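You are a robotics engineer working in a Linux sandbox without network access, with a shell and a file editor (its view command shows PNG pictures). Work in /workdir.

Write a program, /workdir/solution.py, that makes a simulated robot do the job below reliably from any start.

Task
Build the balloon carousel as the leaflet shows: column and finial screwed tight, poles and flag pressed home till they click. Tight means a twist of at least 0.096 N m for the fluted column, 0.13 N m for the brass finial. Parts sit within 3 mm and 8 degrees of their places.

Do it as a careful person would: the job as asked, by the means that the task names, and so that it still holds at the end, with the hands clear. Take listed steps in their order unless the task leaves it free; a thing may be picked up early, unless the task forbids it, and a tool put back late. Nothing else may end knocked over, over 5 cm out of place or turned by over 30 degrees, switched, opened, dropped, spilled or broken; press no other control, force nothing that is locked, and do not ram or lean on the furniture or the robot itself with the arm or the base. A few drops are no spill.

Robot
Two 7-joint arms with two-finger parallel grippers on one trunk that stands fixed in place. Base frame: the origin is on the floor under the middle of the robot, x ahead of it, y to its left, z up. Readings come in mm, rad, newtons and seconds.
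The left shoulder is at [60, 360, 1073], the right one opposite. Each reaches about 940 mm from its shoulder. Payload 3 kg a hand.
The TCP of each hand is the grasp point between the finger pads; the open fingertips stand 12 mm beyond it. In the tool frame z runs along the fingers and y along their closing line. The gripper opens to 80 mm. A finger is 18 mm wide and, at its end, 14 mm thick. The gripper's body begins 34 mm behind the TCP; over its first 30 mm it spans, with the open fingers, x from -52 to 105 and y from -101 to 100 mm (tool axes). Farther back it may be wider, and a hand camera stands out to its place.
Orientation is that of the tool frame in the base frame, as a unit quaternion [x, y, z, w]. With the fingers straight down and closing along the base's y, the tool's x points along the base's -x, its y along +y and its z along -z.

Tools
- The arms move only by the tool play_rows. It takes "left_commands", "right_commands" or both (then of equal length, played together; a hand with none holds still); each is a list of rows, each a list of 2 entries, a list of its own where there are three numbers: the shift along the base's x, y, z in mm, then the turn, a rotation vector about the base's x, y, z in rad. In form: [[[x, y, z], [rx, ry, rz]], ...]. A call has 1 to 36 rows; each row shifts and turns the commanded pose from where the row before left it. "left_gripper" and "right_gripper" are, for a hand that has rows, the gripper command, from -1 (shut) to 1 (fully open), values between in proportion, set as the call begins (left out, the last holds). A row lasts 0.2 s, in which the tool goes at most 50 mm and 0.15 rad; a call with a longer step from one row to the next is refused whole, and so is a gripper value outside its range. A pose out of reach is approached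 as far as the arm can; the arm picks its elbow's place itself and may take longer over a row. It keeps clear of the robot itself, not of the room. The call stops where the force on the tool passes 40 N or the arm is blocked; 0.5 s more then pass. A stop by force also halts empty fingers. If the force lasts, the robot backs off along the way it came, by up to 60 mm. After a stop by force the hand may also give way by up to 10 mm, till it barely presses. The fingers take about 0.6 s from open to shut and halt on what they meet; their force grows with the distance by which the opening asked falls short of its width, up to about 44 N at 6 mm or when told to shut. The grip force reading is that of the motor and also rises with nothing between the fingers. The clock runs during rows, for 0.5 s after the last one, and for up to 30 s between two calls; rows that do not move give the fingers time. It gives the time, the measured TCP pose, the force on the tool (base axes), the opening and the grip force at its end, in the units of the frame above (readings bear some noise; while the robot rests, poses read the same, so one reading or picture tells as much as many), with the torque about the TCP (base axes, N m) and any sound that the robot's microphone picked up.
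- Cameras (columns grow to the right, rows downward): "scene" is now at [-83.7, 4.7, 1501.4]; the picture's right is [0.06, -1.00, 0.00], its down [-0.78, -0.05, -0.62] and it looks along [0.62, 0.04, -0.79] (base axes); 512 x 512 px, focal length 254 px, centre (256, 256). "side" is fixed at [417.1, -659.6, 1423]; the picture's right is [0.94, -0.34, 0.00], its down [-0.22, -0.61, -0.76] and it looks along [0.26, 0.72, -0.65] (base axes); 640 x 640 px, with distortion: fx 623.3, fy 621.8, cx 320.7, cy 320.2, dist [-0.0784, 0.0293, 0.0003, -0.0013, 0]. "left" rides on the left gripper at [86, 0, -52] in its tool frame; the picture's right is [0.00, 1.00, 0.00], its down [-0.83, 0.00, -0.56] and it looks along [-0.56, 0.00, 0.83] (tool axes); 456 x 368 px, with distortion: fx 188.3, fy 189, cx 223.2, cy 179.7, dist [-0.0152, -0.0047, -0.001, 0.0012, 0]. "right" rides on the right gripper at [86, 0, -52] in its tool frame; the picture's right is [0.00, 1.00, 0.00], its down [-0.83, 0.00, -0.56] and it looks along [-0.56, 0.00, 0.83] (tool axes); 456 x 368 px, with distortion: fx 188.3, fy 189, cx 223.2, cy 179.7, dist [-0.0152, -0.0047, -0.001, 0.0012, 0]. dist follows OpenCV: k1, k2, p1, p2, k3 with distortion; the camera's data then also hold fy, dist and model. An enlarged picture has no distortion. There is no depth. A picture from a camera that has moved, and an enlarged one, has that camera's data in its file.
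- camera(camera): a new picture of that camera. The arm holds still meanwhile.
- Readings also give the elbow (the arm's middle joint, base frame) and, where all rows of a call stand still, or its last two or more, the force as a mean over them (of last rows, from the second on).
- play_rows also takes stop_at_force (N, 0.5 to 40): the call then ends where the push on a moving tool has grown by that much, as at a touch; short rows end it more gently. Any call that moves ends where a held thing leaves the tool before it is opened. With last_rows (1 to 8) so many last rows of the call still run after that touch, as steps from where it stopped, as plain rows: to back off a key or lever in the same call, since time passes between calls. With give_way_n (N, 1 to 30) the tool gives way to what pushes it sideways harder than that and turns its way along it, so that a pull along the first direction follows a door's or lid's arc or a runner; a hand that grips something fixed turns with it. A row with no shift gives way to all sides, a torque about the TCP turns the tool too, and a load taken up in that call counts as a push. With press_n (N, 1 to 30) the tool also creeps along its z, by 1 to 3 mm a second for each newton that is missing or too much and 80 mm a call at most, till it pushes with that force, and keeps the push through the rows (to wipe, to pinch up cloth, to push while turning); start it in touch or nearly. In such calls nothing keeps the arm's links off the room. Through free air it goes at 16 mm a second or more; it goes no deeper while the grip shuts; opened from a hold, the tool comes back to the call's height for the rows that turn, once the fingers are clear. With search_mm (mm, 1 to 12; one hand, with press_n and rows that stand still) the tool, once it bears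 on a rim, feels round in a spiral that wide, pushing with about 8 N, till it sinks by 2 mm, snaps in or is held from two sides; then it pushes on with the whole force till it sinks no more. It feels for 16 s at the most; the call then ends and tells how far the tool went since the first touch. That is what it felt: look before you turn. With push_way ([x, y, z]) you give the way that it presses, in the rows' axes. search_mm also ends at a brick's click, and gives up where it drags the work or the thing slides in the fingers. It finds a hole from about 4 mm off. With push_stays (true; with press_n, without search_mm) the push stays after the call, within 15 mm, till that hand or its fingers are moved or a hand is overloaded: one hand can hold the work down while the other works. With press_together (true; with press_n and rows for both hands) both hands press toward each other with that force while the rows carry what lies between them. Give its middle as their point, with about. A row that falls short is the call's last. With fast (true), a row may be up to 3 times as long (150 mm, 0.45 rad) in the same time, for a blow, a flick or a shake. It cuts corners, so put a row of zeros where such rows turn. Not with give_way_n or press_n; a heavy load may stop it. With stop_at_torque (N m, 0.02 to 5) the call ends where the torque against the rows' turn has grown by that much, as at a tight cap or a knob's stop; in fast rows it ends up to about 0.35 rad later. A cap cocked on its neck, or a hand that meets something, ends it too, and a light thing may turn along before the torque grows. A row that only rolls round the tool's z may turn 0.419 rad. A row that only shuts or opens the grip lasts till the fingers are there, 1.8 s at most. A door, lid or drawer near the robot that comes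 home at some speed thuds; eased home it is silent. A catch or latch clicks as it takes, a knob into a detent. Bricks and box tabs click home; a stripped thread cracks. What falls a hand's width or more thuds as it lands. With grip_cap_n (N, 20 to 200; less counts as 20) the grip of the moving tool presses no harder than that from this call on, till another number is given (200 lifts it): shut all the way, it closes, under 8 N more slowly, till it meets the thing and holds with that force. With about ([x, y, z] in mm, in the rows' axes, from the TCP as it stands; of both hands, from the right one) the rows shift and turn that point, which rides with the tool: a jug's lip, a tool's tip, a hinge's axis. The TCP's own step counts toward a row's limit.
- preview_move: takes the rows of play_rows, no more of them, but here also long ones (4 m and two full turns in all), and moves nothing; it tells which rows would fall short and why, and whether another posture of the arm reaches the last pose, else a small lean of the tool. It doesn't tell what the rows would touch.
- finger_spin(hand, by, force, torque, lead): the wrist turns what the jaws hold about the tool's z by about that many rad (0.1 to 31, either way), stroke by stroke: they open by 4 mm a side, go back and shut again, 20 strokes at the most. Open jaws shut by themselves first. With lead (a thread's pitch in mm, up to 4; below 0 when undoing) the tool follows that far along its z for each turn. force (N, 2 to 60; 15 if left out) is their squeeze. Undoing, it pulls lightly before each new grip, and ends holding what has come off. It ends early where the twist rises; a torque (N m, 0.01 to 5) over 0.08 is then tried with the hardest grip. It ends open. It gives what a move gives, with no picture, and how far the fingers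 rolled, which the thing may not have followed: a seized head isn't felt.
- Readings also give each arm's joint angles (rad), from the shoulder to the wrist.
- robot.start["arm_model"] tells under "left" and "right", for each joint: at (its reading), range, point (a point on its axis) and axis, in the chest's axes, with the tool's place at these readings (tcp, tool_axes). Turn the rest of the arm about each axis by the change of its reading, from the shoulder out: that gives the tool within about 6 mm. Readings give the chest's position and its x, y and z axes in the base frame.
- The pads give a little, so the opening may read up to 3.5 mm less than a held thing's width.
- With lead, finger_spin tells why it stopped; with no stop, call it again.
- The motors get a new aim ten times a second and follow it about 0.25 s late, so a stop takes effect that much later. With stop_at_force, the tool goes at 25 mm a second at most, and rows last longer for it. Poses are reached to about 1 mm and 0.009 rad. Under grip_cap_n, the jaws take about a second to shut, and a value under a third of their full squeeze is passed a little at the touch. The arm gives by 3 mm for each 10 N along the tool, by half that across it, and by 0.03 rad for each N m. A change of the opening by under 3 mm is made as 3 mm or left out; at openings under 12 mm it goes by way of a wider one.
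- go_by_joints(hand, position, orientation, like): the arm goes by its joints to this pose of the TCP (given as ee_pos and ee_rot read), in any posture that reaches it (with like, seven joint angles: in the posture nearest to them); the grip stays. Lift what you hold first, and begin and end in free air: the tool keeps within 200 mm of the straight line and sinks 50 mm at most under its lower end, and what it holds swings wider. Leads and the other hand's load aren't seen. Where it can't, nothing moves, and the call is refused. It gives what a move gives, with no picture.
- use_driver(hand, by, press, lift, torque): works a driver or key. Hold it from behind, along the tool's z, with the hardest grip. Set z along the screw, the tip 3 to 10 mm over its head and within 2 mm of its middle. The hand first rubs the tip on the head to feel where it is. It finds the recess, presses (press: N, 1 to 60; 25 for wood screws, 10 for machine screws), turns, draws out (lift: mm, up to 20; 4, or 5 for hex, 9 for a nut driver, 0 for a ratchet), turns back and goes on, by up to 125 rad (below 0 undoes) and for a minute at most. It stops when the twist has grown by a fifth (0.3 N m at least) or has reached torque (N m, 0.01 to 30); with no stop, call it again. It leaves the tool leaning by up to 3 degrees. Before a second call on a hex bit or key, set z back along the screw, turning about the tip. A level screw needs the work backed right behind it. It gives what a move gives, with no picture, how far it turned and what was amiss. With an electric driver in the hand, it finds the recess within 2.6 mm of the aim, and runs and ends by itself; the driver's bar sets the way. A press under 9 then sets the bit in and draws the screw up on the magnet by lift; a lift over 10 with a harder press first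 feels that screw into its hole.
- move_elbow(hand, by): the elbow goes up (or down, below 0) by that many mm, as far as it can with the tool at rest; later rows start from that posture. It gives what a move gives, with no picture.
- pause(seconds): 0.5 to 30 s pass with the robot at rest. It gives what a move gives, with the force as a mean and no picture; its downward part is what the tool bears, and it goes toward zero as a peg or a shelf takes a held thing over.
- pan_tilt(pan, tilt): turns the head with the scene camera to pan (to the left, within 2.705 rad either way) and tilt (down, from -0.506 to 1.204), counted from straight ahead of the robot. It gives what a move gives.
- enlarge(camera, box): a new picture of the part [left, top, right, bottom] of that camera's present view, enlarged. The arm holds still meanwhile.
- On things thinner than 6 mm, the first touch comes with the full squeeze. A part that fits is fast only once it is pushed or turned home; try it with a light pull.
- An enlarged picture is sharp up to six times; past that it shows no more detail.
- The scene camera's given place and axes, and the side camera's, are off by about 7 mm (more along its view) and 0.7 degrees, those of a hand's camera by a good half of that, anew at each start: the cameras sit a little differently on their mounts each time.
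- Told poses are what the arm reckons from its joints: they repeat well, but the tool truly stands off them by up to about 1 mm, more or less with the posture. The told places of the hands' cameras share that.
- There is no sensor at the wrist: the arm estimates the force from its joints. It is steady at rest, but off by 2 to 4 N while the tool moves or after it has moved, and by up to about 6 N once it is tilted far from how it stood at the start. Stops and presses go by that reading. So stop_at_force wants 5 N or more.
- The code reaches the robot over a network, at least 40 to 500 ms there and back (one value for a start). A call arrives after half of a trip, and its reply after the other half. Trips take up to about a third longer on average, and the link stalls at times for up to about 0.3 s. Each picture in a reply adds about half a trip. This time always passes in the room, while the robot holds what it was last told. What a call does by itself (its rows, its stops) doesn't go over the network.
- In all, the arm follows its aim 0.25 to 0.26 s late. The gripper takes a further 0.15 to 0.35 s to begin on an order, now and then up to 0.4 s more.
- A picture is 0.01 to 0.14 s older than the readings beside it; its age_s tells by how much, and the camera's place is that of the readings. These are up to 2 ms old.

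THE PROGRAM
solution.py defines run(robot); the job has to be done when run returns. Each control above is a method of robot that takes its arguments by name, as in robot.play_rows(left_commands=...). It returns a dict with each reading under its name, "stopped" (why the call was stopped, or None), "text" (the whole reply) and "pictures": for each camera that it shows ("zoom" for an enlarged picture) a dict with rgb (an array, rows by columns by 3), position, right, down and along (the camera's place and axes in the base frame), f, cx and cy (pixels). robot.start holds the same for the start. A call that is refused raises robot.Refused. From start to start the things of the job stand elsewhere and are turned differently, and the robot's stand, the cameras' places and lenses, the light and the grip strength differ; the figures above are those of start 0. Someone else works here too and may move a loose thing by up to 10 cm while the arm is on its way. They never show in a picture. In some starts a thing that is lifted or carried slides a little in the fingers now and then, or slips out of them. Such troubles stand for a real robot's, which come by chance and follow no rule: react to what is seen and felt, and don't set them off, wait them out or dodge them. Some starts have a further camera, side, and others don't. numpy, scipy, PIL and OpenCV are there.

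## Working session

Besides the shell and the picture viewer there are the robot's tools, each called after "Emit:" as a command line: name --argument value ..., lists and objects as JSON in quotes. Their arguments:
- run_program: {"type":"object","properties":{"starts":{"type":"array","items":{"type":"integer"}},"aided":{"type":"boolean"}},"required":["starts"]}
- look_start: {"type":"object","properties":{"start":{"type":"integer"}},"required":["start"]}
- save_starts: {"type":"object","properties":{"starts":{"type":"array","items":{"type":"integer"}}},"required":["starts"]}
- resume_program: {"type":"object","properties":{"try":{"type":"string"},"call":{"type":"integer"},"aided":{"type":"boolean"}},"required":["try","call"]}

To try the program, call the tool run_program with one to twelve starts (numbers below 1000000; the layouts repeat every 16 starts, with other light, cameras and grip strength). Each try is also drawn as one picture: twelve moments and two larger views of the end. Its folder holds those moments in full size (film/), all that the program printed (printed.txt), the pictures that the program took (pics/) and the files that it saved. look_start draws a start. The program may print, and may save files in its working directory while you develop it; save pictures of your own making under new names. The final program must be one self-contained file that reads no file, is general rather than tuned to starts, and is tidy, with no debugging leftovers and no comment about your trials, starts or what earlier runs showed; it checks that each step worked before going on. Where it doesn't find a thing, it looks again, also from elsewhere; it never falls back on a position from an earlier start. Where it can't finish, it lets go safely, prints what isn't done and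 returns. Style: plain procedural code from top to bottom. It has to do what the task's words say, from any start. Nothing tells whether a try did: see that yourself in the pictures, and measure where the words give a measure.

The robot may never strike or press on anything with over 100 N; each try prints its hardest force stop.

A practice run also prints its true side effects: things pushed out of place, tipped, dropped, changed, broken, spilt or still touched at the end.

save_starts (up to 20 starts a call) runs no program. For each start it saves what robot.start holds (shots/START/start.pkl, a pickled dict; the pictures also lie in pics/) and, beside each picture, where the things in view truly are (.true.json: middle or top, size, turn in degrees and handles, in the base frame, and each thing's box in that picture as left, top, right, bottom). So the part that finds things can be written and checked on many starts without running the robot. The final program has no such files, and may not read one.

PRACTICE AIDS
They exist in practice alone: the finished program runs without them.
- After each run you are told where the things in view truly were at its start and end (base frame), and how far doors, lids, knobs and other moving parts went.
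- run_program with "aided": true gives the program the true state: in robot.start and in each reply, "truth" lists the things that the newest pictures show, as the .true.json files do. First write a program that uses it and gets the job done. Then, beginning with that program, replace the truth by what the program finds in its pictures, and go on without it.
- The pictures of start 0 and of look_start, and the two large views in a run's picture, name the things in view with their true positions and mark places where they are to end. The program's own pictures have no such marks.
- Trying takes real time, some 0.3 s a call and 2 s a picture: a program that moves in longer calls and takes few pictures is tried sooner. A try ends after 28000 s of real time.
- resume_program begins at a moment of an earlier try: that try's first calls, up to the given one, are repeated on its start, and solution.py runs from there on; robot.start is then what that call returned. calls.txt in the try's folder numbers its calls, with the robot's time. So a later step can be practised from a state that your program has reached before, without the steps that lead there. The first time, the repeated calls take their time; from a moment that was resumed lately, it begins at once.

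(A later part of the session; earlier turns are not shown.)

```bash
cd /workdir && cat dev/x_trace.py dev/fake.py dev/build.py dev/t_map.py dev/lg.sh dev/vt.py dev/ed.py; ls; ls dev
```

```text
import time as _t, pickle as _p, functools as _f, traceback as _tb, builtins as _b
np.set_printoptions(suppress=True,linewidth=200,precision=2)
_T0=_t.time(); _R={}
def _log(*a):
    with open('trace.txt','a') as f: _b.print(*a,file=f)
def print(*a):
    _log('>>>>>>',*a); _R['said']=_R.get('said',0)+1
    if _R['said']<6 or not str(a[0]).startswith('Looking'): _b.print(str(a[0])[:110])
def _short(x):
    if isinstance(x,dict): return '{..}'
    if isinstance(x,tuple) and len(x)==2 and isinstance(x[1],np.ndarray) and x[1].shape==(3,3):
        return f"<{x[0].round(1)} h{np.degrees(heading(x[1])):.0f} t{np.degrees(tilt(x[1])):.1f}>"
    if isinstance(x,(tuple,)): return '('+','.join(_short(y) for y in x)+')'
    if isinstance(x,list): return f'[{len(x)}]'
    if isinstance(x,np.ndarray): return str(x.round(2)) if x.size<8 else f'arr{x.shape}'
    if isinstance(x,(float,np.floating)): return f'{x:.2f}'
    if isinstance(x,(str,int,bool,np.integer,np.bool_)) or x is None: return str(x)
    return ''
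_D=[0]
def _wrap(name,after=None,only=None):
    if name not in globals(): return
    f=globals()[name]
    def g(*a,**k):
        if only and _R.get('stack',[''])[-1] not in only: return f(*a,**k)
        _R.setdefault('stack',['']).append(name); _D[0]+=1; out='!'
        try:
            r=f(*a,**k); out=_short(r); return r
        except Exception as ex:
            if not isinstance(ex,Setback) and not getattr(ex,'told',0):
                _log(_tb.format_exc()); ex.told=1
            raise
        finally:
            _D[0]-=1; _R['stack'].pop()
            try: extra=after(*a) if after else ''
            except Exception as ex: extra='?'
            _log(f"{state['reading']['time']:6.0f} {_R.get('n',0):4d} "+' '*_D[0]+name,' '.join(s for s in map(_short,a) if s),' '.join(f'{x}={_short(y)}' for x,y in k.items()),'->',out,extra)
    globals()[name]=g
def _force(r,h,*a): return f"z {tool_pose(h)[0].round(1)} F {state['reading'][h+'_force']} op {opening_of(h)} clicks {state['clicks']}"
_wrap('take_stock',lambda *a:'\n'+'\n'.join(f'      {n} {_short(p)}' for n,p in things.items())+f"\n      levels {[round(float(v),1) for v in state['levels'].values()]} wall {state['wall']:.0f} offs {[(o*[1,1,1,1e3,1e3,1e3]).round(1) for o in state['offset'].values()]}")
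for n in ('fit_part','bring_base_near','clear_the_way','shift_aside','look_closely','come_down_on','run_down','look_at_seat','look_at_tip','carry','lay_down','calibrate','twist_held','seat_height','look_again','nudge','back_off','finish','put_on'): _wrap(n)
_wrap('locate',lambda v,n:_short(things[n]))
_wrap('pick_up',lambda *a:load and f"{load['hand']} w {load['width']} slant {np.degrees(slant_of(load['pose'])):.0f} {_short(load['pose'])}")
_wrap('look_at_load',lambda *a:_short(load['pose'])+_short(load_pose()))
_wrap('look_at_base',lambda *a:_short(things['base']))
_wrap('inspect',lambda r,h,n,*a:_short(seats.get(n)))
_wrap('fit',only=('inspect','look_at_tip','seat_height'))
_wrap('search',only=('locate','take_stock'))
_wrap('lower',_force); _wrap('press',_force)
class _Robot:
    def __init__(s,r): s.r=r; s.start=r.start; s.Refused=r.Refused
    def __getattr__(s,n):
        def call(**k):
            _R['n']=_R.get('n',0)+1
            rec=dict(n=_R['n'],name=n,args=k,stack=list(_R.get('stack',[])))
            try: out=getattr(s.r,n)(**k)
            except s.Refused as ex:
                _log('            *** REFUSED',_R['n'],n,str(ex)[:200]); _p.dump(dict(rec,refused=str(ex)),open('calls.pkl','ab')); _R['n']-=1; raise
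            _p.dump(dict(rec,out={a:b for a,b in out.items() if a!='pictures'}),open('calls.pkl','ab'))
            lines=[l[:90] for l in out['text'].split('\n') if l.startswith(('heard','stopped')) and 'changed by as much as was asked' not in l and 'rose to the torque' not in l]
            if n=='finger_spin': lines+=[str(out['time'])]+[l for l in out['text'].split('\n') if 'rolled' in l or 'rose' in l]
            if n=='go_by_joints':
                d=np.array(out[k['hand']+'_joint angles'])-k['like']
                if np.abs(d).max()>0.15: lines+=['posture off by '+str(d.round(2))]
            if lines: _log('            ***',_R['n'],n,lines)
            return out
        return call
def _keep(name):
    _p.dump((_R.get('n',0),name,{k:v for k,v in state.items() if k!='views'},dict(arms),dict(things),dict(seats),dict(load)),open(f"ck_{_R.get('n',0):04d}_{name.replace(' ','')}.pkl",'wb'))
_fit_part=fit_part
def fit_part(robot,name):
    _keep(name); return _fit_part(robot,name)
_put_on=put_on
def put_on(robot,name):
    _keep('put'+name); return _put_on(robot,name)
_back_off=back_off
def back_off(robot):
    _keep('setback'); return _back_off(robot)
_run=run
def run(robot):
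    _run(_Robot(robot))
    _keep('end')
    print(f'real {_t.time()-_T0:.0f} cpu {_t.process_time():.0f}')
exec(open('/workdir/dev/vt.py').read())
# a kinematic stand-in for the robot, to check plans without the simulator
class Fake:
    def __init__(s,start): s.start=start; s.r=dict(start); s.n=0; s.say=True
    def set(s,h,q):
        p,R=arm_chain(h,q[None])[0]; s.r=dict(s.r); s.r[h+'_joint angles']=q; s.r[h+'_ee_pos']=p[0]; s.r[h+'_ee_rot']=Rotation.from_matrix(R[0]).as_quat(); return s.r
    def go_by_joints(s,hand,position,orientation,like):
        if s.say: print('  gbj',hand,np.round(position),np.round(like,2))
        return s.set(hand,np.array(like))
    def play_rows(s,**k):
        h='left' if 'left_commands' in k else 'right'; rows=np.array(k[h+'_commands']); q=joints_of(h)[None]; p,R=tool_pose(h)
        for d,w in rows: p=p+d; R=turn(w)@R; q=solve_joints(h,(p[None],R[None]),q)[0]
        if s.say and rows.any(): print('  rows',h,len(rows),p.round())
        if h+'_gripper' in k: s.r=dict(s.r); s.r[h+'_opening']=40*(k[h+'_gripper']+1)
        return s.set(h,q[0])
def load_cal(s):
    cal=pickle.load(open('/tmp/cal.pkl','rb')); D=cal_log(s); r=Fake(dict(D['start'],pictures=None)); begin(r); state['white']={}
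    for h in HANDS: b,state['offset'][h],state['white'][h]=cal[s,h]
    things['base']=((cal[s,'left'][0][0]+b[0])/2,b[1]); state['table']=things['base'][0][2]
    return r,D['V'],D['C'],truths(s)
def load_ck(run,call):
    f=glob.glob(f'/workdir/runs/{run}/ck_{call:04d}_*.pkl')[0]
    n,name,st,ar,th,se,lo=pickle.load(open(f,'rb'))
    for a,b in ((state,st),(arms,ar),(things,th),(seats,se),(load,lo)): a.clear(); a.update(b)
    return Fake(state['reading']),name
def pic(run,n):
    import json
    f=sorted(glob.glob(f'/workdir/runs/{run}/pics/*_zoom.png'),key=lambda s:int(s.split('/')[-1].split('_')[0]))[n]; d=json.load(open(f[:-3]+'json')); d['rgb']=cv2.imread(f)[...,::-1].copy(); return d
def pic_at(run,call):
    """the zoom picture taken by a call"""
    L=[l.split() for l in open(f'/workdir/runs/{run}/calls.txt')]
    k=[int(l[0]) for l in L if l[-1]=='enlarge'].index(call)
    return pic(run,k)
import sys,glob
dev=sys.argv[1:]
s=''.join(open(f).read() for f in sorted(glob.glob('/workdir/src/[a-y]_*.py')))
for f in dev: s+='\n\n'+open(f).read()
open('/workdir/solution.py','w').write(s); compile(s,'s','exec'); print(len(s.splitlines()),'lines')
exec(open('/workdir/dev/fake.py').read())
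ims=[]
for s in map(int,sys.argv[1:]):
    r,V,C,T=load_cal(s); t0=time.time(); map_room(V)
    print(s,'front',state['front'],'wall',state['wall'],'back',state['back'].min(),time.time()-t0)
    cells=grid(MAP_X,MAP_Y,[state['table']]).reshape(len(MAP_X),len(MAP_Y),3)
    im=np.zeros(cells.shape); im[...,0]=share_seen(V,'cream',cells)[0]*250; im[...,1]=share_seen(V,'table',cells)[0]*200
    im2=np.zeros(cells.shape); im2[...,0]=state['boards']*12; im2[...,2]=state['low']*255
    for i in (im,im2): i[((state['back']-400)/4).astype(int),np.arange(len(MAP_Y))]=255; i[int((state['front']-400)/4)]=255; i[:,int((state['wall']+640)/4)]=255
    ims+=[im,im2]
sheet(ims,4,'/tmp/m1.png',1.1)
#!/bin/bash
# lg.sh run pattern before after : show trace round the n-th match
f=/workdir/runs/$1/trace.txt; [ -f $f ] || f=/workdir/runs/$1/printed.txt
n=$(grep -n -E "$2" $f | sed -n "${5:-1}p" | cut -d: -f1)
sed -n "$((n-$3>0?n-$3:1)),$((n+$4))p" $f | grep -v "^      [a-z]" | sed 's/^ *//; s/  */ /g; s/; the commanded pose is now the measured one//' | cut -c1-200
import sys,pickle,time; sys.path.insert(0,'/workdir/dev')
from data import *
import glob
for f in sorted(glob.glob('/workdir/src/[a-y]_*.py')): exec(compile(open(f).read(),f,'exec'))
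np.set_printoptions(suppress=True,linewidth=200,precision=2)
if 'ground' not in globals():
    def ground(p): return np.full(len(p),720.)
state.update(offset={h:np.zeros(6) for h in HANDS},white={h:np.array([135.,135,135]) for h in HANDS},table=720.)
def draw(view,items,scale=2,skip=()):
    im=cv2.resize(view['rgb'],None,fx=scale,fy=scale,interpolation=cv2.INTER_CUBIC).copy()
    for it in items:
        kind,pose=it[:2]
        P,u,n,k=seen_edges(view,kind,pose,skip or tuple(it[2:]))
        for x,y in (u+.5)*scale-.5: cv2.circle(im,(int(round(x)),int(round(y))),0 if scale<1.4 else 1,(0,255,255),-1)
    return im
def logview(run,name):
    for e in pickle.load(open(f'/workdir/runs/{run}/log.pkl','rb')):
        if e['name']==name:
            v=make_view(e['hand'],e['pic'],e['read'][e['hand']+'_opening']); v['read']=e['read']; return v
def toolpose(r,h): return np.array(r[h+'_ee_pos']),Rotation.from_quat(r[h+'_ee_rot']).as_matrix()
TN={'base':'carousel base','canopy':'striped canopy','column':'fluted column','pole':'brass pole','balloon':'little balloon','finial':'brass finial','flag':'little flag'}
def err(T,name,pose):
    k=kind_of(name); c=pose[0]+pose[1][:,2]*length_of(k)/2
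    if k=='flag': c=c+pose[1][:,0]*6.5
    t=min([t for t in T if t['name']==TN[k]],key=lambda t:np.linalg.norm(t['centre']-c))
    return c-t['centre'],t
class Ed:
    def __init__(s,p): s.p='/workdir/'+p; s.s=open(s.p).read()
    def __enter__(s): return s
    def __exit__(s,t,*a):
        if t is None: open(s.p,'w').write(s.s)
    def rep(s,a,b):
        assert s.s.count(a)==1,(s.s.count(a),a)
        s.s=s.s.replace(a,b)
    def between(s,a,b,new):
        i=s.s.index(a); j=s.s.index(b,i) if b else len(s.s)
        s.s=s.s[:i]+new+s.s[j:]
dev
pics
runs
shots
solution.py
src
start0
build.py
cal1.py
data.py
ed.py
fake.py
kin0.py
lg.sh
lib0.py
mont.py
shape_init.py
t_bundle.py
t_cal.py
t_close.py
t_crop.py
t_find.py
t_map.py
t_over.py
t_plan.py
t_shape.py
t_shapefit.py
t_survey.py
vt.py
x_cal.py
x_close.py
x_probe.py
x_trace.py
```

```bash
cd /workdir && cat dev/x_probe.py; ls runs | tail -40; cat dev/data.py; cat dev/t_plan.py dev/t_find.py
```

```text
import pickle as _p
def run(robot):
    np.set_printoptions(suppress=True,linewidth=200,precision=2)
    begin(robot); state.update(table=720.,wall=535.,heights=state['heights']+200)
    L=[]; out=open('trace.txt','w')
    def say(*a): print(*a,file=out,flush=True)
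    park(robot,'left')
    h='right'; dice=np.random.default_rng(1)
    def ik(p,R,sw):
        seeds=np.array([[0,0.5,sw,1.7,0,1.0,0]]); sh=arms[h]['point'][0]
        seeds[:,0]=np.arctan2(*(p-sh)[1::-1])*arms[h]['axis'][0,2]-0.7*sw
        q,ok=solve_joints(h,(np.array([p],float),R[None]),seeds); return q[0],ok[0]
    def gbj(q,tag):
        t=state['reading']['time']; q0=joints_of(h)
        try: r=go_by_joints(robot,h,q)
        except robot.Refused as e: say(tag,'REFUSED',e,q); return
        say(tag,'dt',round(r['time']-t,1),'like',q,'off',joints_of(h)-q,r['stopped']); L.append(('g',q0,q,joints_of(h)))
    def rows(d,w,tag):
        q0=joints_of(h); p,R=tool_pose(h); t=state['reading']['time']
        pred=solve_joints(h,((p+d)[None],(turn(w)@R)[None]),q0[None])[0][0]
        r=shift(robot,h,np.array(d,float),np.array(w,float),step=30)
        say(tag,d,w,'dt',round(r['time']-t,1),'from',q0,'off',joints_of(h)-pred,'miss',(tool_pose(h)[0]-p-d).round(1),r['stopped']); L.append(('r',q0,d,w,joints_of(h)))
    for sw in (0,-0.5,0.5,-1.0,1.0):
        q,ok=ik(np.array([620,-200,1080.]),FINGERS_DOWN,sw); gbj(q,f'sw {sw}')
        rows([0,0,0],[0,0,0],' still')
        rows([0,0,-60],[0,0,0],' down'); rows([0,0,60],[0,0,0],' up')
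        rows([0,0,0],[0,0,1.2],' roll'); rows([0,0,0],[0,0,-1.2],' roll')
        rows([80,200,0],[0,0,0],' lat'); rows([-80,-200,0],[0,0,0],' lat')
        rows([0,0,0],[0,-0.6,0],' pitch'); rows([0,0,0],[0,0.6,0],' pitch')
    q,ok=ik(np.array([620,-150,1080.]),FINGERS_DOWN,0)
    for q7 in (1.5,1.8,1.9,2.0,0,-3.0,-3.3,-3.45,-3.57,0,1.9,-3.4,0):
        q[6]=q7; gbj(q.copy(),'q7')
    q[6]=1.0; gbj(q.copy(),'q7'); rows([0,0,0],[0,0,-0.8],' roll'); rows([0,0,0],[0,0,-0.5],' roll'); rows([0,0,0],[0,0,0.5],' roll')
    q[6]=-2.5; gbj(q.copy(),'q7'); rows([0,0,0],[0,0,0.8],' roll'); rows([0,0,0],[0,0,0.5],' roll'); rows([0,0,0],[0,0,-0.5],' roll')
    for k in range(25):
        R=about(2,dice.uniform(-3.14,3.14))@about(1,dice.uniform(-0.9,0.9))@FINGERS_DOWN
        q,ok=ik(np.array([dice.uniform(560,760),dice.uniform(-300,0),1090.]),R,dice.choice([0,-0.5,0.5,-1]))
        if ok and arm_gap(h,q[None])[0]>0: gbj(q,'rand')
    _p.dump(L,open('log.pkl','wb'))
014_start27
015_start28
015_start29
015_start30
015_start31
016_start32
016_start33
016_start34
016_start35
016_start36
016_start37
016_start38
016_start39
017_start42
017_start43
018_start1
018_start12
018_start15
018_start2
018_start5
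018_start7
019_start10
020_start10
021_start42
022_start10
023_start42
024_start48
024_start49
024_start50
024_start51
024_start52
024_start53
024_start54
024_start55
024_start56
024_start57
024_start58
024_start59
025_start51
026_start57
import pickle,glob,numpy as np
def survey_log(s):
    L=pickle.load(open(glob.glob(f'/workdir/runs/01[45]_start{s}/log.pkl')[0],'rb'))
    import json
    th={}
    for f in sorted(glob.glob(f'/workdir/shots/{s%16}/pics/*.true.json')):
        for t in json.load(open(f))['things']: th[(t['name'],round(t['centre'][0]/8),round(t['centre'][1]/8))]=t
    out=list(th.values())
    for t in L[-1]['things']:
        if all(np.linalg.norm(np.array(t['centre'])-o['centre'])>4 for o in out): out.append(t)
    return L[:-1],out,L[-1]['start']
def sheet(ims,cols,path,scale=1):
    import cv2
    h=max(i.shape[0] for i in ims); w=max(i.shape[1] for i in ims)
    M=np.zeros((h*((len(ims)+cols-1)//cols),w*cols,3),np.uint8)
    for k,i in enumerate(ims):
        if i.ndim==2: i=np.stack([i]*3,-1)
        M[k//cols*h:k//cols*h+i.shape[0],k%cols*w:k%cols*w+i.shape[1]]=np.clip(i,0,255)
    if scale!=1: M=cv2.resize(M,None,fx=scale,fy=scale,interpolation=cv2.INTER_AREA if scale<1 else cv2.INTER_CUBIC)
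    cv2.imwrite(path,M[...,::-1])
def truths(s):
    return survey_log(16+s%16)[1]
def cal_log(s):
    return pickle.load(open(glob.glob(f'/workdir/runs/*_start{s}/log.pkl')[0],'rb'))
exec(open('/workdir/dev/fake.py').read())
for s in map(int,sys.argv[1:]):
    r,V,C,T=load_cal(s); r.say=False; th,st=pickle.load(open(f'/tmp/found{s}.pkl','rb')); things.update(th); state['levels']={h:state['table'] for h in HANDS}
    map_room(V); map_table(V); park(r,'left'); park(r,'right')
    def pick_up(robot,name,goals,skews=(0,)):
        p=plan_grasp(name,goals,skews); print('  base',things['base'][0],'->',goals['poses'][0][0],p and (p['hand'],round(p['cost'],1)))
        if p: set_base((goals['poses'][0][0],goals['poses'][1][0]))
        return False
    print(s,'base',things['base'][0]); bring_base_near(r)
    for name in ("column", *POLES, *BALLOONS, "canopy", "finial", "flag"):
        t0=time.time(); g=seat_goals(name); p=plan_grasp(name,g,(0,)); note_=''
        if not p:
            g2=spare_goals(name,things[name]); p=plan_grasp(name,g2,(0,-.4,.4,-.8,.8)); note_='RELOCATE'
            if not p: print('   ',name,'NO PLAN',things[name][0]); things.pop(name); continue
            print('   ',name,note_,p['hand'],things[name][0],things[name][1][:,2]); things.pop(name); continue
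        w=grasps(name,(0,)); tool=tuple(x[p['choice']] for x in w['tool']); held=compose(invert(tool),things[name]); was=things.pop(name)
        j,c=rank_goals(p['hand'],held,w['opening'],g,[other(p['hand'])]); k=c.argmin()
        sl=np.degrees(slant_of(held))
        if abs(sl)>1 or p['cost']>5.5: print('   ',name,p['hand'],was[0].round(),'cost',round(p['cost'],1),'slant',round(sl),'h',g['heights'][k],'t',round(time.time()-t0,1))
        seats[name]=(g['seats'][k],LEVEL); set_base(things['base'])
exec(open('/workdir/dev/fake.py').read())
ims=[]
for s in map(int,sys.argv[1:]):
    r,V,C,T=load_cal(s); t00=time.time(); map_room(V); map_table(V); line=''
    for name in ('canopy',)+BALLOONS+('column',)+POLES+('finial','flag'):
        t0=time.time()
        f=search(V,name,spots_for(name))
        f=[f]
        if f[0][0] is None: print('  NONE',name); continue
        things[name]=f[0][0]; e,t=err(T,name,f[0][0])
        tl=np.degrees(tilt(f[0][0][1])); line+=f' {f[0][1]:.2f}'
        if np.abs(e).max()>(4.5 if name=='flag' else 3) or abs(tl-t['tilt'])>6 or f[0][1]<0.4 or len(f)>1: print('  ',name,e,'tilt',round(tl),t['tilt'],np.array([x[1] for x in f]),round(time.time()-t0,1))
    map_table(V); print(s,line,round(time.time()-t00))
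    im2=np.zeros(state['heights'].shape+(3,)); im2[...,0]=state['boards']*12; im2[...,2]=state['heights']*4
    for i in (im2,): i[((state['back']-400)/4).astype(int),np.arange(len(MAP_Y))]=255; i[int((state['front']-400)/4)]=255; i[:,int((state['wall']+640)/4)]=255
    ims+=[im2]
    pickle.dump((dict(things),{k:v for k,v in state.items() if k!='lens'}),open(f'/tmp/found{s}.pkl','wb'))
sheet(ims,4,f'/tmp/m1_{sys.argv[1]}.png',1.1)
```

```bash
cd /workdir && for r in runs/025* runs/026*; do echo $r; ls $r | head -30; cut -c1-220 $r/printed.txt | head -70; done
```

```text
runs/025_start51
calls.txt
film
film.png
log.pkl
pics
printed.txt
solution.py
trace.txt
runs/026_start57
calls.txt
film
film.png
pics
printed.txt
solution.py
trace.txt
```

```bash
cd /workdir && cut -c1-200 runs/026_start57/trace.txt | head -70; tail -50 runs/026_start57/solution.py
```

```text
start -1.077 {'l base': 176.0, 'column': -109.0}
['fingers rolled: 13.003'] -1.396 {'l base': 175.0, 'column': -133.0}
['fingers rolled: 5.725', 'stopped: the twist at the wrist rose to the torque asked for'] 0.059 {'l base': 175.0, 'column': -99.0}
q7 0.466 [688.8, 29.5, 869.9]
0.0 w 22.5 open -0.16 shut -0.14 rolled -0.14 -0.13 -0.12 opened -0.15 -0.15 diff 0.03 {'l base': 175.0, 'column': -99.0}
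0.1 w 22.5 open -0.15 shut -0.14 rolled 0.0 -0.01 -0.01 opened -0.13 -0.13 diff 0.12 {'l base': 175.0, 'column': -105.0}
0.1 w 22.5 open -0.13 shut -0.12 rolled 0.0 -0.03 -0.04 opened -0.18 -0.17 diff 0.13 {'l base': 175.0, 'column': -110.0}
0.1 w 22.5 open -0.17 shut -0.17 rolled 0.2 0.18 0.16 opened -0.03 -0.03 diff 0.19 {'l base': 175.0, 'column': -111.0}
0.15 w 22.9 open -0.03 shut -0.02 rolled 0.11 0.06 0.05 opened -0.02 -0.02 diff 0.07 {'l base': 175.0, 'column': -111.0}
0.15 w 22.9 open -0.02 shut -0.02 rolled 0.09 0.06 0.05 opened -0.01 -0.01 diff 0.06 {'l base': 175.0, 'column': -111.0}
0.2 w 22.5 open -0.01 shut 0.01 rolled 0.12 0.08 0.08 opened -0.09 -0.09 diff 0.17 {'l base': 175.0, 'column': -111.0}
0.2 w 22.9 open -0.09 shut -0.09 rolled -0.04 -0.07 -0.08 opened -0.14 -0.13 diff 0.05 {'l base': 175.0, 'column': -111.0}
0.25 w 22.7 open -0.13 shut -0.14 rolled 0.23 0.21 0.14 opened -0.03 -0.03 diff 0.17 {'l base': 174.0, 'column': -111.0}
0.25 w 22.5 open -0.03 shut -0.02 rolled 0.01 -0.02 -0.02 opened 0.06 0.06 diff -0.08 {'l base': 174.0, 'column': -111.0}
0.3 w 22.9 open 0.06 shut 0.06 rolled 0.19 0.15 0.13 opened -0.05 -0.04 diff 0.17 {'l base': 171.0, 'column': -114.0}
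0.3 w 22.5 open -0.04 shut -0.05 rolled 0.02 -0.01 -0.03 opened -0.13 -0.13 diff 0.1 {'l base': 170.0, 'column': -115.0}
0.15 ['fingers rolled: 0.035', 'stopped: the twist at the wrist rose to the torque asked for'] -1.578 {'l base': 170.0, 'column': -113.0}
0.2 ['fingers rolled: 0.035', 'stopped: the twist at the wrist rose to the torque asked for'] -1.641 {'l base': 170.0, 'column': -115.0}
0.25 ['fingers rolled: 0.017', 'stopped: the twist at the wrist rose to the torque asked for'] -1.728 {'l base': 168.0, 'column': -117.0}
before 408.7 [688.8, 30.4, 870.0] [-0.1, -2.0, -0.7] 35.5
shut 410.5 [688.7, 30.5, 870.1] [-0.3, -1.9, -0.9] 22.5
pressed 413.8 [689.0, 30.3, 868.5] [-8.9, 2.2, 19.8] 22.5
pause 415.2 [689.0, 30.3, 868.5] [-8.8, 2.2, 19.9] 22.5
still 416.2 [689.0, 30.3, 868.5] [-8.7, 2.1, 19.7] 22.5
opened 417.9 [689.8, 30.1, 867.8] [0.0, -1.4, -0.1] 35.7
before 417.9 [689.8, 30.1, 867.8] [0.0, -1.4, -0.1] 35.7
shut 419.3 [689.4, 30.6, 868.0] [-2.2, -1.1, -0.5] 22.9
pressed 422.5 [689.8, 30.5, 866.8] [-8.6, 2.3, 19.4] 22.9
opened 424.8 [689.7, 30.6, 866.8] [-0.1, -2.8, -0.4] 35.7
before 424.8 [689.7, 30.6, 866.8] [-0.1, -2.8, -0.4] 35.7
shut 426.2 [689.6, 30.6, 866.8] [-0.2, -2.7, -0.3] 22.9
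pressed 429.4 [689.8, 30.5, 866.7] [-8.7, 2.4, 21.3] 22.9
opened 431.4 [691.0, 29.8, 867.0] [-6.3, 3.6, 22.3] 35.9
    for t in S.get('truth',[]):
        if t['name']==name: out.append(t)
    return out
def show(r,h,tag=''):
    extra=[l for l in r['text'].split('\n') if not l.startswith(('left_','right_','chest','head','time','left joints','right joints'))]
    print(tag,'t',r['time'],r[h+'_ee_pos'],r[h+'_ee_rot'],'F',r[h+'_force'],'T',r[h+'_ft_torque'],'op',r[h+'_opening'],r[h+'_grip_force'],extra)
ZERO=[[0,0,0],[0,0,0]]
def grip(robot,h,mm,**kw):
    r=note(robot.play_rows(**{h+'_commands':[ZERO],h+'_gripper':float(np.clip(mm/40-1,-1,1))},**kw)); return r
def settle(robot,h,p,R,n=3):
    for i in range(n):
        move(robot,h,p,R)
        q,Q=pose(h)
        e=q-p; w=(Q*R.inv()).as_rotvec()
        print('  settle',e.round(1),w.round(4))
        if np.linalg.norm(e)<0.3 and np.linalg.norm(w)<0.003: break
def tr(r,names):
    for t in r.get('truth',[]):
        if t['name'] in names: print('   ',t['name'],t['centre'],t['yaw'],t['tilt'],t['foot_top_z'])
def yaws(robot,h,names=('fluted column','carousel base','brass finial')):
    r=robot.camera(camera=h)
    return {t['name'][-6:]:(t['yaw'],t['centre']) for t in r['truth'] if t['name'] in names and t['centre'][2]>740}
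def run(robot):
    note(robot.start); h='left'; out=open('trace.txt','w')
    def say(*a): print(*a,file=out,flush=True)
    def tq(): return S['r'][h+'_ft_torque'][2]
    def yaw():
        y=yaws(robot,h); return {k:v[0] for k,v in y.items()}
    def roll(a,n=1,**k): return note(robot.play_rows(left_commands=[[[0,0,0],[0,0,a/n]]]*n,**k))
    q0=S['r'][h+'_joint angles'][6]; say('start',q0,yaw())
    for i in range(3):
        r=note(robot.finger_spin(hand=h,by=13,force=20,torque=0.1,lead=1.25)); say([l for l in r['text'].split('\n') if 'rolled' in l or 'stopped' in l],r[h+'_joint angles'][6],yaw())
        if 'rose' in r['text']: break
    d=0.5-r[h+'_joint angles'][6]; roll(d,int(abs(d)/0.14)+1); say('q7',S['r'][h+'_joint angles'][6],S['r'][h+'_ee_pos'])
    for k in range(12):
        a=[0.0,0.1,0.1,0.1,0.15,0.15,0.2,0.2,0.25,0.25,0.3,0.3][k]
        t00=tq(); grip(robot,h,0,grip_cap_n=200); t0=tq(); w=S['r'][h+'_opening']
        roll(-a,3); t1=tq(); note(robot.pause(seconds=0.5)); t2=tq(); note(robot.pause(seconds=0.5)); t2b=tq()
        grip(robot,h,32); t3=tq(); note(robot.pause(seconds=0.5)); t4=tq()
        say(a,'w',w,'open',t00,'shut',t0,'rolled',t1,t2,t2b,'opened',t3,t4,'diff',round(t2b-t4,3),yaw())
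    for tor in (0.15,0.2,0.25):
        r=note(robot.finger_spin(hand=h,by=2,force=20,torque=tor,lead=1.25)); say(tor,[l for l in r['text'].split('\n') if 'rolled' in l or 'stopped' in l],r[h+'_joint angles'][6],yaw())
    def st(t): r=S['r']; say(t,r['time'],r[h+'_ee_pos'],r[h+'_force'],r[h+'_opening'])
    for mode in range(3):
        st('before'); grip(robot,h,0); st('shut')
        note(robot.play_rows(left_commands=[ZERO]*12,press_n=20,push_way=[0,0,-1])); st('pressed')
        if mode==0: note(robot.pause(seconds=0.5)); st('pause'); note(robot.play_rows(left_commands=[ZERO])); st('still'); grip(robot,h,36)
        if mode==1: grip(robot,h,36)
        if mode==2: note(robot.play_rows(left_commands=[[[0,0,-1.5],[0,0,0]]]+[ZERO]*5,left_gripper=-0.1))
        st('opened')
```

```bash
cd /workdir && cat runs/024_*/trace.txt runs/02[0-3]*/trace.txt runs/01[789]*/printed.txt 2>/dev/null | grep -o "heard:[^']*" | sed 's/[0-9.]\+/N/g' | sort | uniq -c | sort -rn | head -30; cat runs/024_*/trace.txt | grep -o "stopped:[^']*" | sed 's/[0-9.]\+/N/g' | sort | uniq -c | sort -rn | head -20; ls runs/024_start59 runs/024_start54
```

```text
runs/024_start54:
calls.txt
ck_0051_column.pkl
ck_0122_pole1.pkl
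ck_0150_pole2.pkl
ck_0180_pole3.pkl
ck_0214_pole4.pkl
ck_0296_pole4.pkl
ck_0356_pole4.pkl
ck_0415_pole4.pkl
ck_0476_pole4.pkl
ck_0539_pole4.pkl
ck_0600_pole4.pkl
ck_0661_pole4.pkl
ck_0732_pole4.pkl
ck_0796_pole4.pkl
ck_0857_pole4.pkl
ck_0920_pole4.pkl
ck_0988_pole4.pkl
ck_1022_pole4.pkl
film
film.png
pics
printed.txt
solution.py

runs/024_start59:
calls.txt
ck_0052_column.pkl
ck_0123_pole1.pkl
ck_0155_pole2.pkl
ck_0184_pole3.pkl
ck_0214_pole4.pkl
ck_0244_balloonred.pkl
ck_0288_balloonred.pkl
ck_0368_balloonred.pkl
ck_0433_balloonred.pkl
ck_0516_balloonred.pkl
ck_0576_balloonred.pkl
ck_0617_balloonred.pkl
ck_0645_balloonred.pkl
ck_0673_balloonred.pkl
ck_0701_balloonred.pkl
ck_0728_balloonred.pkl
ck_0755_balloonred.pkl
ck_0783_balloonred.pkl
ck_0810_balloonred.pkl
film
film.png
pics
printed.txt
solution.pycat: 'runs/024_*/trace.txt': No such file or directory
```

```bash
cd /workdir && dev/lg.sh 024_start57 "take_stock" 0 260 | cut -c1-170 | grep -v " fit \| search " | head -150
```

```text
70 52 take_stock 0 -> None 
105 55 locate [1] base -> 1.43 <[719.6 68.1 719.6] h-136 t0.0>
110 57 lower right 38.10 -> -0.50 z [719.7 68. 777.2] F [-1.4, -2.1, 1.6] op 21.0 clicks 0
111 58 pick_up base {..} -> True right w 7.3 slant -23 <[22.3 0. 53.1] h78 t157.1>
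119 64 look_at_base right -> None <[688.9 29.2 719.5] h-139 t0.0>
119 64 bring_base_near -> None 
119 64 clear_the_way -> None 
135 71 locate [1] column -> 1.29 <[798. 220.8 735.4] h-66 t0.1>
144 76 lower left 56.31 -> -0.39 z [798.6 221.8 851. ] F [0.5, -1.9, 1.2] op 18.9 clicks 0
145 77 pick_up column {..} -> True left w 5.2 slant 0 <[ 0. -0. 115.7] h-129 t180.0>
151 80 carry {..} -> 4 
151 81 look_at_load -> 0.76 <[ 0. -0.3 116.5] h-129 t179.4><[689.3 27.9 789.9] h-79 t0.7>
151 82 look_at_base left -> None <[688. 31.1 721.4] h-139 t0.0>
151 82 look_at_seat [ 0. 0. 42.] -> [687.99 31.09 763.39] 
154 85 look_at_load -> 0.75 <[ 0. -0.3 116.6] h-129 t179.1><[688.1 31.4 791.4] h-79 t1.0>
154 86 look_at_base left -> None <[688. 31. 721.4] h-139 t0.0>
154 86 look_at_seat [ 0. 0. 42.] -> [688.03 30.99 763.43] 
163 92 lower left 18.11 6 -> 4.51 z [687.8 30.7 883. ] F [-6.0, -1.4, 7.5] op 5.2 clicks 0
166 95 look_at_base left 0.00 -> None <[688.1 31.4 721.5] h-139 t0.0>
166 96 inspect left column 8 -> 3.75 <[ 0. 0. 45.8] h60 t0.0> over 3.8
171 99 look_at_base left 0.00 -> None <[688.1 31.3 721.6] h-139 t0.0>
171 100 inspect left column 8 -> 3.94 <[ 0. 0. 45.9] h60 t0.0> over 3.9
171 101 look_at_tip left column -> [688.23 32.38 906.58] 
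180 105 lower left 58 -> 0.50 z [688.1 32.4 874.9] F [0.6, -2.0, 1.0] op 37.2 clicks 0
182 106 come_down_on column swing=-1.50 -> left 
*** finger_spin ['230.5', 'fingers rolled: 13.003']
*** finger_spin ['263.0', 'fingers rolled: 4.922', 'stopped: the twist at the wrist rose to the torque asked for']
275 118 run_down left column -> None 
roll [-0.06 -0.01 -0.05 -0.08 -0.04 -0.06 0. -0.08 -0.13] -1.46 35.5
roll [0.15 0.05 0.03 0.2 0.08 0.07 0. 0.13 0.06] -1.96 22.7
roll [-0.03] -2.01 22.7
roll [0.12] -2.06 22.5
roll [0.1] -2.12 22.5
roll [0.15] -2.17 22.5
roll [0.16] -2.22 22.5
roll [0.16] -2.28 22.5
305 146 look_at_base left 1.00 -> None <[682. 32.6 721.7] h-149 t0.0>
305 147 inspect left column 8 1.00 -> -0.20 <[ 0. 0. 42.] h60 t0.0> over 0.0
305 147 fit_part column -> None 
321 155 locate [1] pole 1 -> 0.41 <[ 696.5 -211.3 726.2] h105 t0.1>
326 157 lower right 44.87 -> -0.13 z [ 696.7 -211.3 836.1] F [-0.1, -2.9, -0.7] op 18.5 clicks 0
327 158 pick_up pole 1 {..} -> True right w 5.5 slant 0 <[ 0. -0. 110.] h91 t180.0>
333 161 carry {..} -> 66 
333 162 look_at_load -> 0.98 <[ -0. 0.6 109.5] h91 t179.3><[722.5 57.2 780.4] h121 t0.9>
333 163 look_at_base right -> None <[683. 30.4 719.7] h-150 t0.0>
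333 163 look_at_seat [-46. 0. 31.] -> [722.72 53.51 750.66] 
337 167 look_at_load -> 0.96 <[ -0. 0.5 109.5] h91 t179.1><[722.8 53.5 777.8] h121 t0.9>
337 168 look_at_base right -> None <[682.9 30.7 719.5] h-150 t0.0>
337 168 look_at_seat [-46. 0. 31.] -> [722.69 53.82 750.52] 
346 174 lower right 16.58 6 -> 2.78 z [723. 54.2 861.3] F [-1.8, -2.5, 5.0] op 5.5 clicks 0
*** play_rows ['heard: snap']
349 175 press right 20 -> None z [724.5 55.2 859.1] F [-2.9, -3.5, 19.4] op 5.5 clicks 1
353 178 look_at_base right 0.00 -> None <[683. 30.6 719.6] h-150 t0.0>
353 179 inspect right pole 1 7 -> -0.71 <[-46. 0. 31.] h-90 t0.0> over 0.0
353 179 fit_part pole 1 -> None 
362 184 locate [1] pole 2 -> 0.85 <[ 756. -219.3 726.3] h63 t0.1>
367 186 lower right 45.22 -> -0.78 z [ 755.7 -219.6 835.5] F [-0.4, -1.1, -0.4] op 18.5 clicks 1
368 187 pick_up pole 2 {..} -> True right w 5.5 slant 0 <[ 0. 0. 109.4] h132 t180.0>
381 193 carry {..} -> 69 
381 194 look_at_load -> 0.96 <[ 0. -0.2 108.9] h132 t179.4><[660.7 69.1 778. ] h165 t0.7>
381 195 look_at_base right -> None <[682.8 30.5 719.4] h-150 t0.0>
381 195 look_at_seat [ 0. -46. 31.] -> [659.76 70.26 750.44] 
389 201 lower right 16.79 6 -> 2.89 z [660.1 71.1 860.7] F [-2.0, -2.4, 5.4] op 5.5 clicks 0
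*** play_rows ['heard: snap']
392 202 press right 20 -> None z [660.4 71.9 859.3] F [-6.6, -5.9, 20.9] op 5.5 clicks 1
396 205 look_at_base right 0.00 -> None <[682.8 30.9 719.5] h-150 t0.0>
396 206 inspect right pole 2 7 -> 0.29 <[ 0. -46. 31.3] h-45 t0.0> over 0.3
396 206 fit_part pole 2 -> None 
405 211 locate [1] pole 3 -> 1.15 <[ 636.6 -202.8 726. ] h-85 t0.1>
414 216 lower right 45.32 -> -0.58 z [ 636.1 -203.2 835.4] F [-2.0, -2.6, 0.7] op 18.5 clicks 1
415 217 pick_up pole 3 {..} -> True right w 5.5 slant 0 <[ 0. -0. 109.6] h-5 t180.0>
426 223 carry {..} -> 12 
426 224 look_at_load -> 0.78 <[ -0.1 -0.2 108.5] h-5 t179.4><[643.3 9.1 779.5] h29 t0.6>
426 225 look_at_base right -> None <[683.1 30.4 719.6] h-151 t0.0>
426 225 look_at_seat [46. 0. 31.] -> [643.03 7.72 750.57] 
435 231 lower right 17.26 6 -> 3.26 z [643.8 8.3 860.8] F [-1.3, -3.1, 5.6] op 5.5 clicks 0
*** play_rows ['heard: snap']
438 232 press right 20 -> None z [643.8 8.8 857.4] F [-5.9, -4.8, 19.5] op 5.5 clicks 1
442 235 look_at_base right 0.00 -> None <[683.1 30.6 719.6] h-150 t0.0>
442 236 inspect right pole 3 7 -> -0.39 <[46. 0. 31.] h-180 t0.0> over 0.0
442 236 fit_part pole 3 -> None 
449 241 locate [1] pole 4 -> 2.15 <[ 814.9 -227.6 726.7] h-130 t0.0>
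457 246 lower right 44.65 -> 0.95 z [ 814.7 -228.4 837.6] F [-0.1, -1.3, 1.2] op 18.5 clicks 1
458 247 pick_up pole 4 {..} -> True right w 5.5 slant 0 <[ 0. -0. 111.] h130 t180.0>
477 256 carry {..} -> 10 
477 257 look_at_load -> 0.81 <[ -0. 0.2 110.7] h130 t179.4><[705.3 -8.1 777.8] h-1 t0.8>
477 258 look_at_base right -> None <[683.4 30.5 719.5] h-150 t0.0>
477 258 look_at_seat [ 0. 46. 31.] -> [706.31 -9.35 750.49] 
485 263 lower right 16.75 6 -> 3.15 z [706.2 -8.5 862.8] F [-2.3, -3.0, 3.6] op 5.5 clicks 0
*** play_rows ['heard: snap']
488 264 press right 20 -> None z [706.4 -8.2 861.3] F [-6.0, -4.0, 18.0] op 5.5 clicks 1
492 267 look_at_base right 0.00 -> None <[683.5 30.5 719.6] h-150 t0.0>
492 268 inspect right pole 4 7 -> -1.05 <[ 0. 46. 31.] h150 t0.0> over 0.0
492 268 fit_part pole 4 -> None 
501 273 locate [1] balloon red -> 0.96 <[ 862. -137.2 719.9] h111 t0.0>
509 278 lower right 47.38 -> 0.98 z [ 861.8 -136.5 755.9] F [-1.5, -2.1, 1.1] op 43.5 clicks 1
511 279 pick_up balloon red {..} -> True right w 29.8 slant -23 <[14.2 -0. 33.2] h84 t157.2>
522 285 carry {..} -> 188 
522 286 look_at_load -> 0.77 <[14.4 -0. 32.6] h85 t155.6><[707. -9.9 888.9] h-165 t1.7>
522 287 look_at_base right -> None <[683.2 30.8 719.6] h-150 t0.0>
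522 288 look_at_tip right pole 4 -> [706.09 -8.59 872.76] 
522 288 look_at_seat [ 0. 46. 60.] -> [706.09 -8.59 779.64] 
530 290 lower right 68.90 6 -> 1.00 z [705.6 -8.5 844.3] F [0.1, -1.6, 0.1] op 29.8 clicks 0
534 293 look_at_base right 0.00 -> None <[683.3 30.6 719.6] h-150 t0.0>
534 294 inspect right balloon red 3 -> 1.25 <[ 0. 46. 61.2] h-15 t0.0> over 1.2
534 294 fit_part balloon red -> None 
540 298 locate [1] balloon blue -> 2.85 <[ 801.9 -116.9 720.4] h56 t0.0>
546 301 lower right 48.00 -> 0.30 z [ 801.8 -116.8 755.7] F [-0.4, -1.3, -1.8] op 43.9 clicks 0
548 302 pick_up balloon blue {..} -> True right w 29.0 slant 0 <[ 0. 0. 35.4] h-131 t180.0>
560 309 carry {..} -> 81 
560 310 look_at_load -> 0.70 <[-0.9 -0.1 35.4] h-131 t178.6><[642.6 6.5 887.8] h150 t1.7>
560 311 look_at_base right -> None <[683.1 30.7 719.7] h-150 t0.0>
560 312 look_at_tip right pole 3 -> [642.88 7.7 872.86] 
560 312 look_at_seat [46. 0. 60.] -> [642.88 7.7 779.74] 
570 317 lower right 54.32 6 -> 0.82 z [643.4 8.2 858. ] F [1.7, -1.9, -0.2] op 29.0 clicks 0
573 320 look_at_base right 0.00 -> None <[683.2 30.3 719.7] h-150 t0.0>
573 321 inspect right balloon blue 3 -> 1.16 <[46. 0. 61.2] h-60 t0.0> over 1.2
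573 321 fit_part balloon blue -> None 
580 325 locate [1] balloon yellow -> 2.88 <[552.7 -74.8 720.9] h-9 t0.0>
587 329 lower right 47.95 -> -0.15 z [552.7 -74.7 755.8] F [-0.4, -1.8, 0.8] op 43.0 clicks 0
589 330 pick_up balloon yellow {..} -> True right w 29.6 slant 0 <[ 0. 0. 35.3] h23 t180.0>
604 337 carry {..} -> 93 
604 338 look_at_load -> 0.66 <[-0.2 -0. 35. ] h23 t179.4><[723.2 53. 888.5] h-166 t0.6>
604 339 look_at_base right -> None <[683.1 30.9 719.8] h-150 t0.0>
604 340 look_at_tip right pole 1 -> [722.98 53.57 872.71] 
604 340 look_at_seat [-46. 0. 60.] -> [722.98 53.57 779.78] 
611 342 lower right 54.76 6 -> 0.36 z [722.1 53.8 857.1] F [-3.8, -3.4, 1.0] op 29.6 clicks 0
615 345 look_at_base right 0.00 -> None <[683.7 30.9 719.8] h-150 t0.0>
615 346 inspect right balloon yellow 3 -> 2.53 <[-46. 0. 62.5] h-15 t0.0> over 2.5
615 346 fit_part balloon yellow -> None 
623 351 locate [1] balloon green -> 2.61 <[687.6 -96.9 720.7] h116 t0.0>
632 356 lower right 48.01 -> 0.61 z [687.3 -97.6 756.3] F [1.5, -2.4, 1.4] op 43.7 clicks 0
634 357 pick_up balloon green {..} -> True right w 28.8 slant 0 <[ 0. 0. 35.7] h123 t180.0>
642 362 carry {..} -> 85 
642 363 look_at_load -> 0.65 <[-1.3 -0.3 35.5] h123 t178.0><[660.2 71.8 889.1] h164 t1.8>
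642 364 look_at_base right -> None <[683.1 30.9 719.8] h-150 t0.0>
642 365 look_at_tip right pole 2 -> [660.22 70.91 872.71] 
642 365 look_at_seat [ 0. -46. 60.] -> [660.22 70.91 779.77] 
652 370 lower right 54.59 6 -> -0.21 z [660.4 69.8 857.1] F [-0.6, -3.8, -0.6] op 28.8 clicks 0
656 373 look_at_base right 0.00 -> None <[683.1 31.3 719.6] h-150 t0.0>
656 374 inspect right balloon green 3 -> 0.23 <[ 0. -46. 60.2] h-46 t0.0> over 0.2
656 374 fit_part balloon green -> None 
668 381 locate [1] canopy -> 0.16 <[615.1 259.1 721.3] h31 t0.0>
676 386 lower left 37.62 -> 0.32 z [614.9 258.4 761.1] F [0.5, 0.1, 0.8] op 37.6 clicks 0
677 387 pick_up canopy {..} -> True left w 23.5 slant 0 <[ 0. 0. 39.9] h134 t180.0>
684 390 carry {..} -> 2 
684 391 look_at_load -> 0.78 <[-0.5 -0.3 40.3] h134 t179.3><[684. 30.7 916.3] h30 t0.9>
684 392 look_at_base left -> None <[682.2 33.1 721.4] h-150 t0.0>
684 392 look_at_seat [ 0. 0. 134.] -> [682.22 33.12 855.42] 
689 396 look_at_load -> 0.81 <[-0.6 -0.3 40.4] h134 t179.1><[682.6 33.3 918.6] h30 t0.9>
```

```bash
cd /workdir && cat runs/*/printed.txt runs/*/trace.txt 2>/dev/null | grep -o "heard:[^']*" | sed 's/[0-9.]\+/N/g' | sort | uniq -c | sort -rn | head -30; cat runs/024_*/printed.txt | grep -o "stopped:[^']*" | sed 's/[0-9.]\+/N/g' | sort | uniq -c | sort -rn | head -20; dev/lg.sh 024_start57 "fit_part canopy" 12 60 | cut -c1-170 | grep -v " fit \| search "; cat runs/024_*/printed.txt | grep "look_at_load -> 0" | awk '{print $5}' | sort -n | tr '\n' ' '
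```

```text
     50 heard: snap
      2 heard: thud
      1 heard: pop
     18 stopped: the twist at the wrist rose to the torque asked for
684 392 look_at_base left -> None <[682.2 33.1 721.4] h-150 t0.0>
684 392 look_at_seat [ 0. 0. 134.] -> [682.22 33.12 855.42] 
689 396 look_at_load -> 0.81 <[-0.6 -0.3 40.4] h134 t179.1><[682.6 33.3 918.6] h30 t0.9>
689 397 look_at_base left -> None <[682. 32.9 721.5] h-150 t0.0>
689 397 look_at_seat [ 0. 0. 134.] -> [682.01 32.93 855.49] 
699 402 lower left 52.81 6 -> 0.71 z [682. 32.9 895.1] F [1.5, -0.7, 1.2] op 23.5 clicks 0
702 405 look_at_base left 0.00 -> None <[682.4 34.1 721.4] h-150 t0.0>
702 406 inspect left canopy 3 -> -0.08 <[ 0. 0. 134.] h180 t0.0> over 0.0
702 406 fit_part canopy -> None 
709 410 locate [1] finial -> 0.42 <[694. 373.1 721.2] h-25 t0.0>
714 412 lower left 47.92 -> 0.42 z [694. 373.2 735.6] F [1.6, -2.4, 0.2] op 36.5 clicks 0
716 413 pick_up finial {..} -> True left w 24.6 slant 0 <[ 0. -0. 14.5] h-110 t180.0>
724 417 carry {..} -> 5 
724 418 look_at_load -> 0.82 <[-0.1 0. 15.3] h-110 t179.2><[682.9 34. 918.2] h-75 t1.2>
724 419 look_at_base left -> None <[682.4 33.8 721.2] h-150 t0.0>
724 420 look_at_tip left column -> [682.37 33. 902.14] 
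724 420 look_at_seat [ 0. 0. 172.] -> [682.37 33. 893.17] 
730 423 lower left 13.92 6 -> 6.52 z [683. 32.1 913.5] F [-0.3, -2.8, 1.2] op 24.6 clicks 0
733 426 look_at_base left 0.00 -> None <[682.3 33. 721.3] h-150 t0.0>
733 427 inspect left finial 7.30 -> 6.24 <[ 0. 0. 178.2] h75 t0.0> over 6.2
739 430 look_at_base left 0.00 -> None <[681.9 33.2 721.3] h-150 t0.0>
739 431 inspect left finial 7.30 -> 6.43 <[ 0. 0. 178.4] h75 t0.0> over 6.4
739 432 look_at_tip left finial -> [682.08 33.12 928.74] 
748 437 lower left 40.50 -> -0.40 z [682.2 32.5 914.3] F [0.0, -1.2, 0.0] op 37.6 clicks 0
752 441 come_down_on finial swing=-1.50 -> left 
*** finger_spin ['802.1', 'fingers rolled: 13.003']
*** finger_spin ['856.9', 'fingers rolled: 13.003']
*** finger_spin ['911.6', 'fingers rolled: 11.222', 'stopped: the twist at the wrist rose to the torque asked for']
923 457 run_down left finial -> None 
roll [-0.01 -0.04 -0.02 0. 0.02 0. 0. 0.04 -0.04] -1.46 37.8
roll [0.05 0.07 0.08 0.04 0.07 0.16 0.19 0.06 0.03] -1.95 23.7
roll [0.02] -2.01 23.9
roll [0.06] -2.07 24.1
roll [-0.01] -2.12 24.4
roll [0.03] -2.17 24.4
roll [-0.01] -2.23 24.4
roll [-0.04] -2.28 24.4
roll [0.] -2.34 24.4
roll [-0.01] -2.4 24.4
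roll [0.02] -2.45 24.1
roll [0.07] -2.51 23.9
roll [0.16] -2.56 23.7
957 490 look_at_base left 1.30 -> None <[681.8 33.5 721.6] h-150 t0.0>
957 491 inspect left finial 7.30 1.30 -> -0.07 <[ 0. 0. 172.] h75 t0.0> over 0.0
966 496 look_at_base left 0.00 -> None <[682.1 33.3 721.1] h-150 t0.0>
966 497 inspect left finial 7.30 -> 0.20 <[ 0. 0. 172.2] h75 t0.0> over 0.2
966 498 look_at_tip left finial -> [682.49 33.11 922.42] 
975 503 lower left 40.50 -> -0.80 z [681.9 32.8 907.1] F [0.3, -0.7, 1.0] op 37.8 clicks 0
977 505 come_down_on finial swing=-1.50 -> left 
*** finger_spin ['988.3', 'fingers rolled: 0.017', 'stopped: the twist at the wrist rose to the torque asked for']
990 508 run_down left finial -> None 
roll [-0.06 -0.07 -0.09 -0.09 -0.11 -0.12 -0.09 -0.03 -0.11] -2.62 37.8
roll [-0.07 0.02 0.04 0. 0.04 0.08 0.11 0.1 0.07] -3.11 24.4
roll [0.08] -3.17 24.6
roll [0.04] -3.22 24.6
roll [0.07] -3.29 24.6
roll [0.07] -3.34 24.6
```

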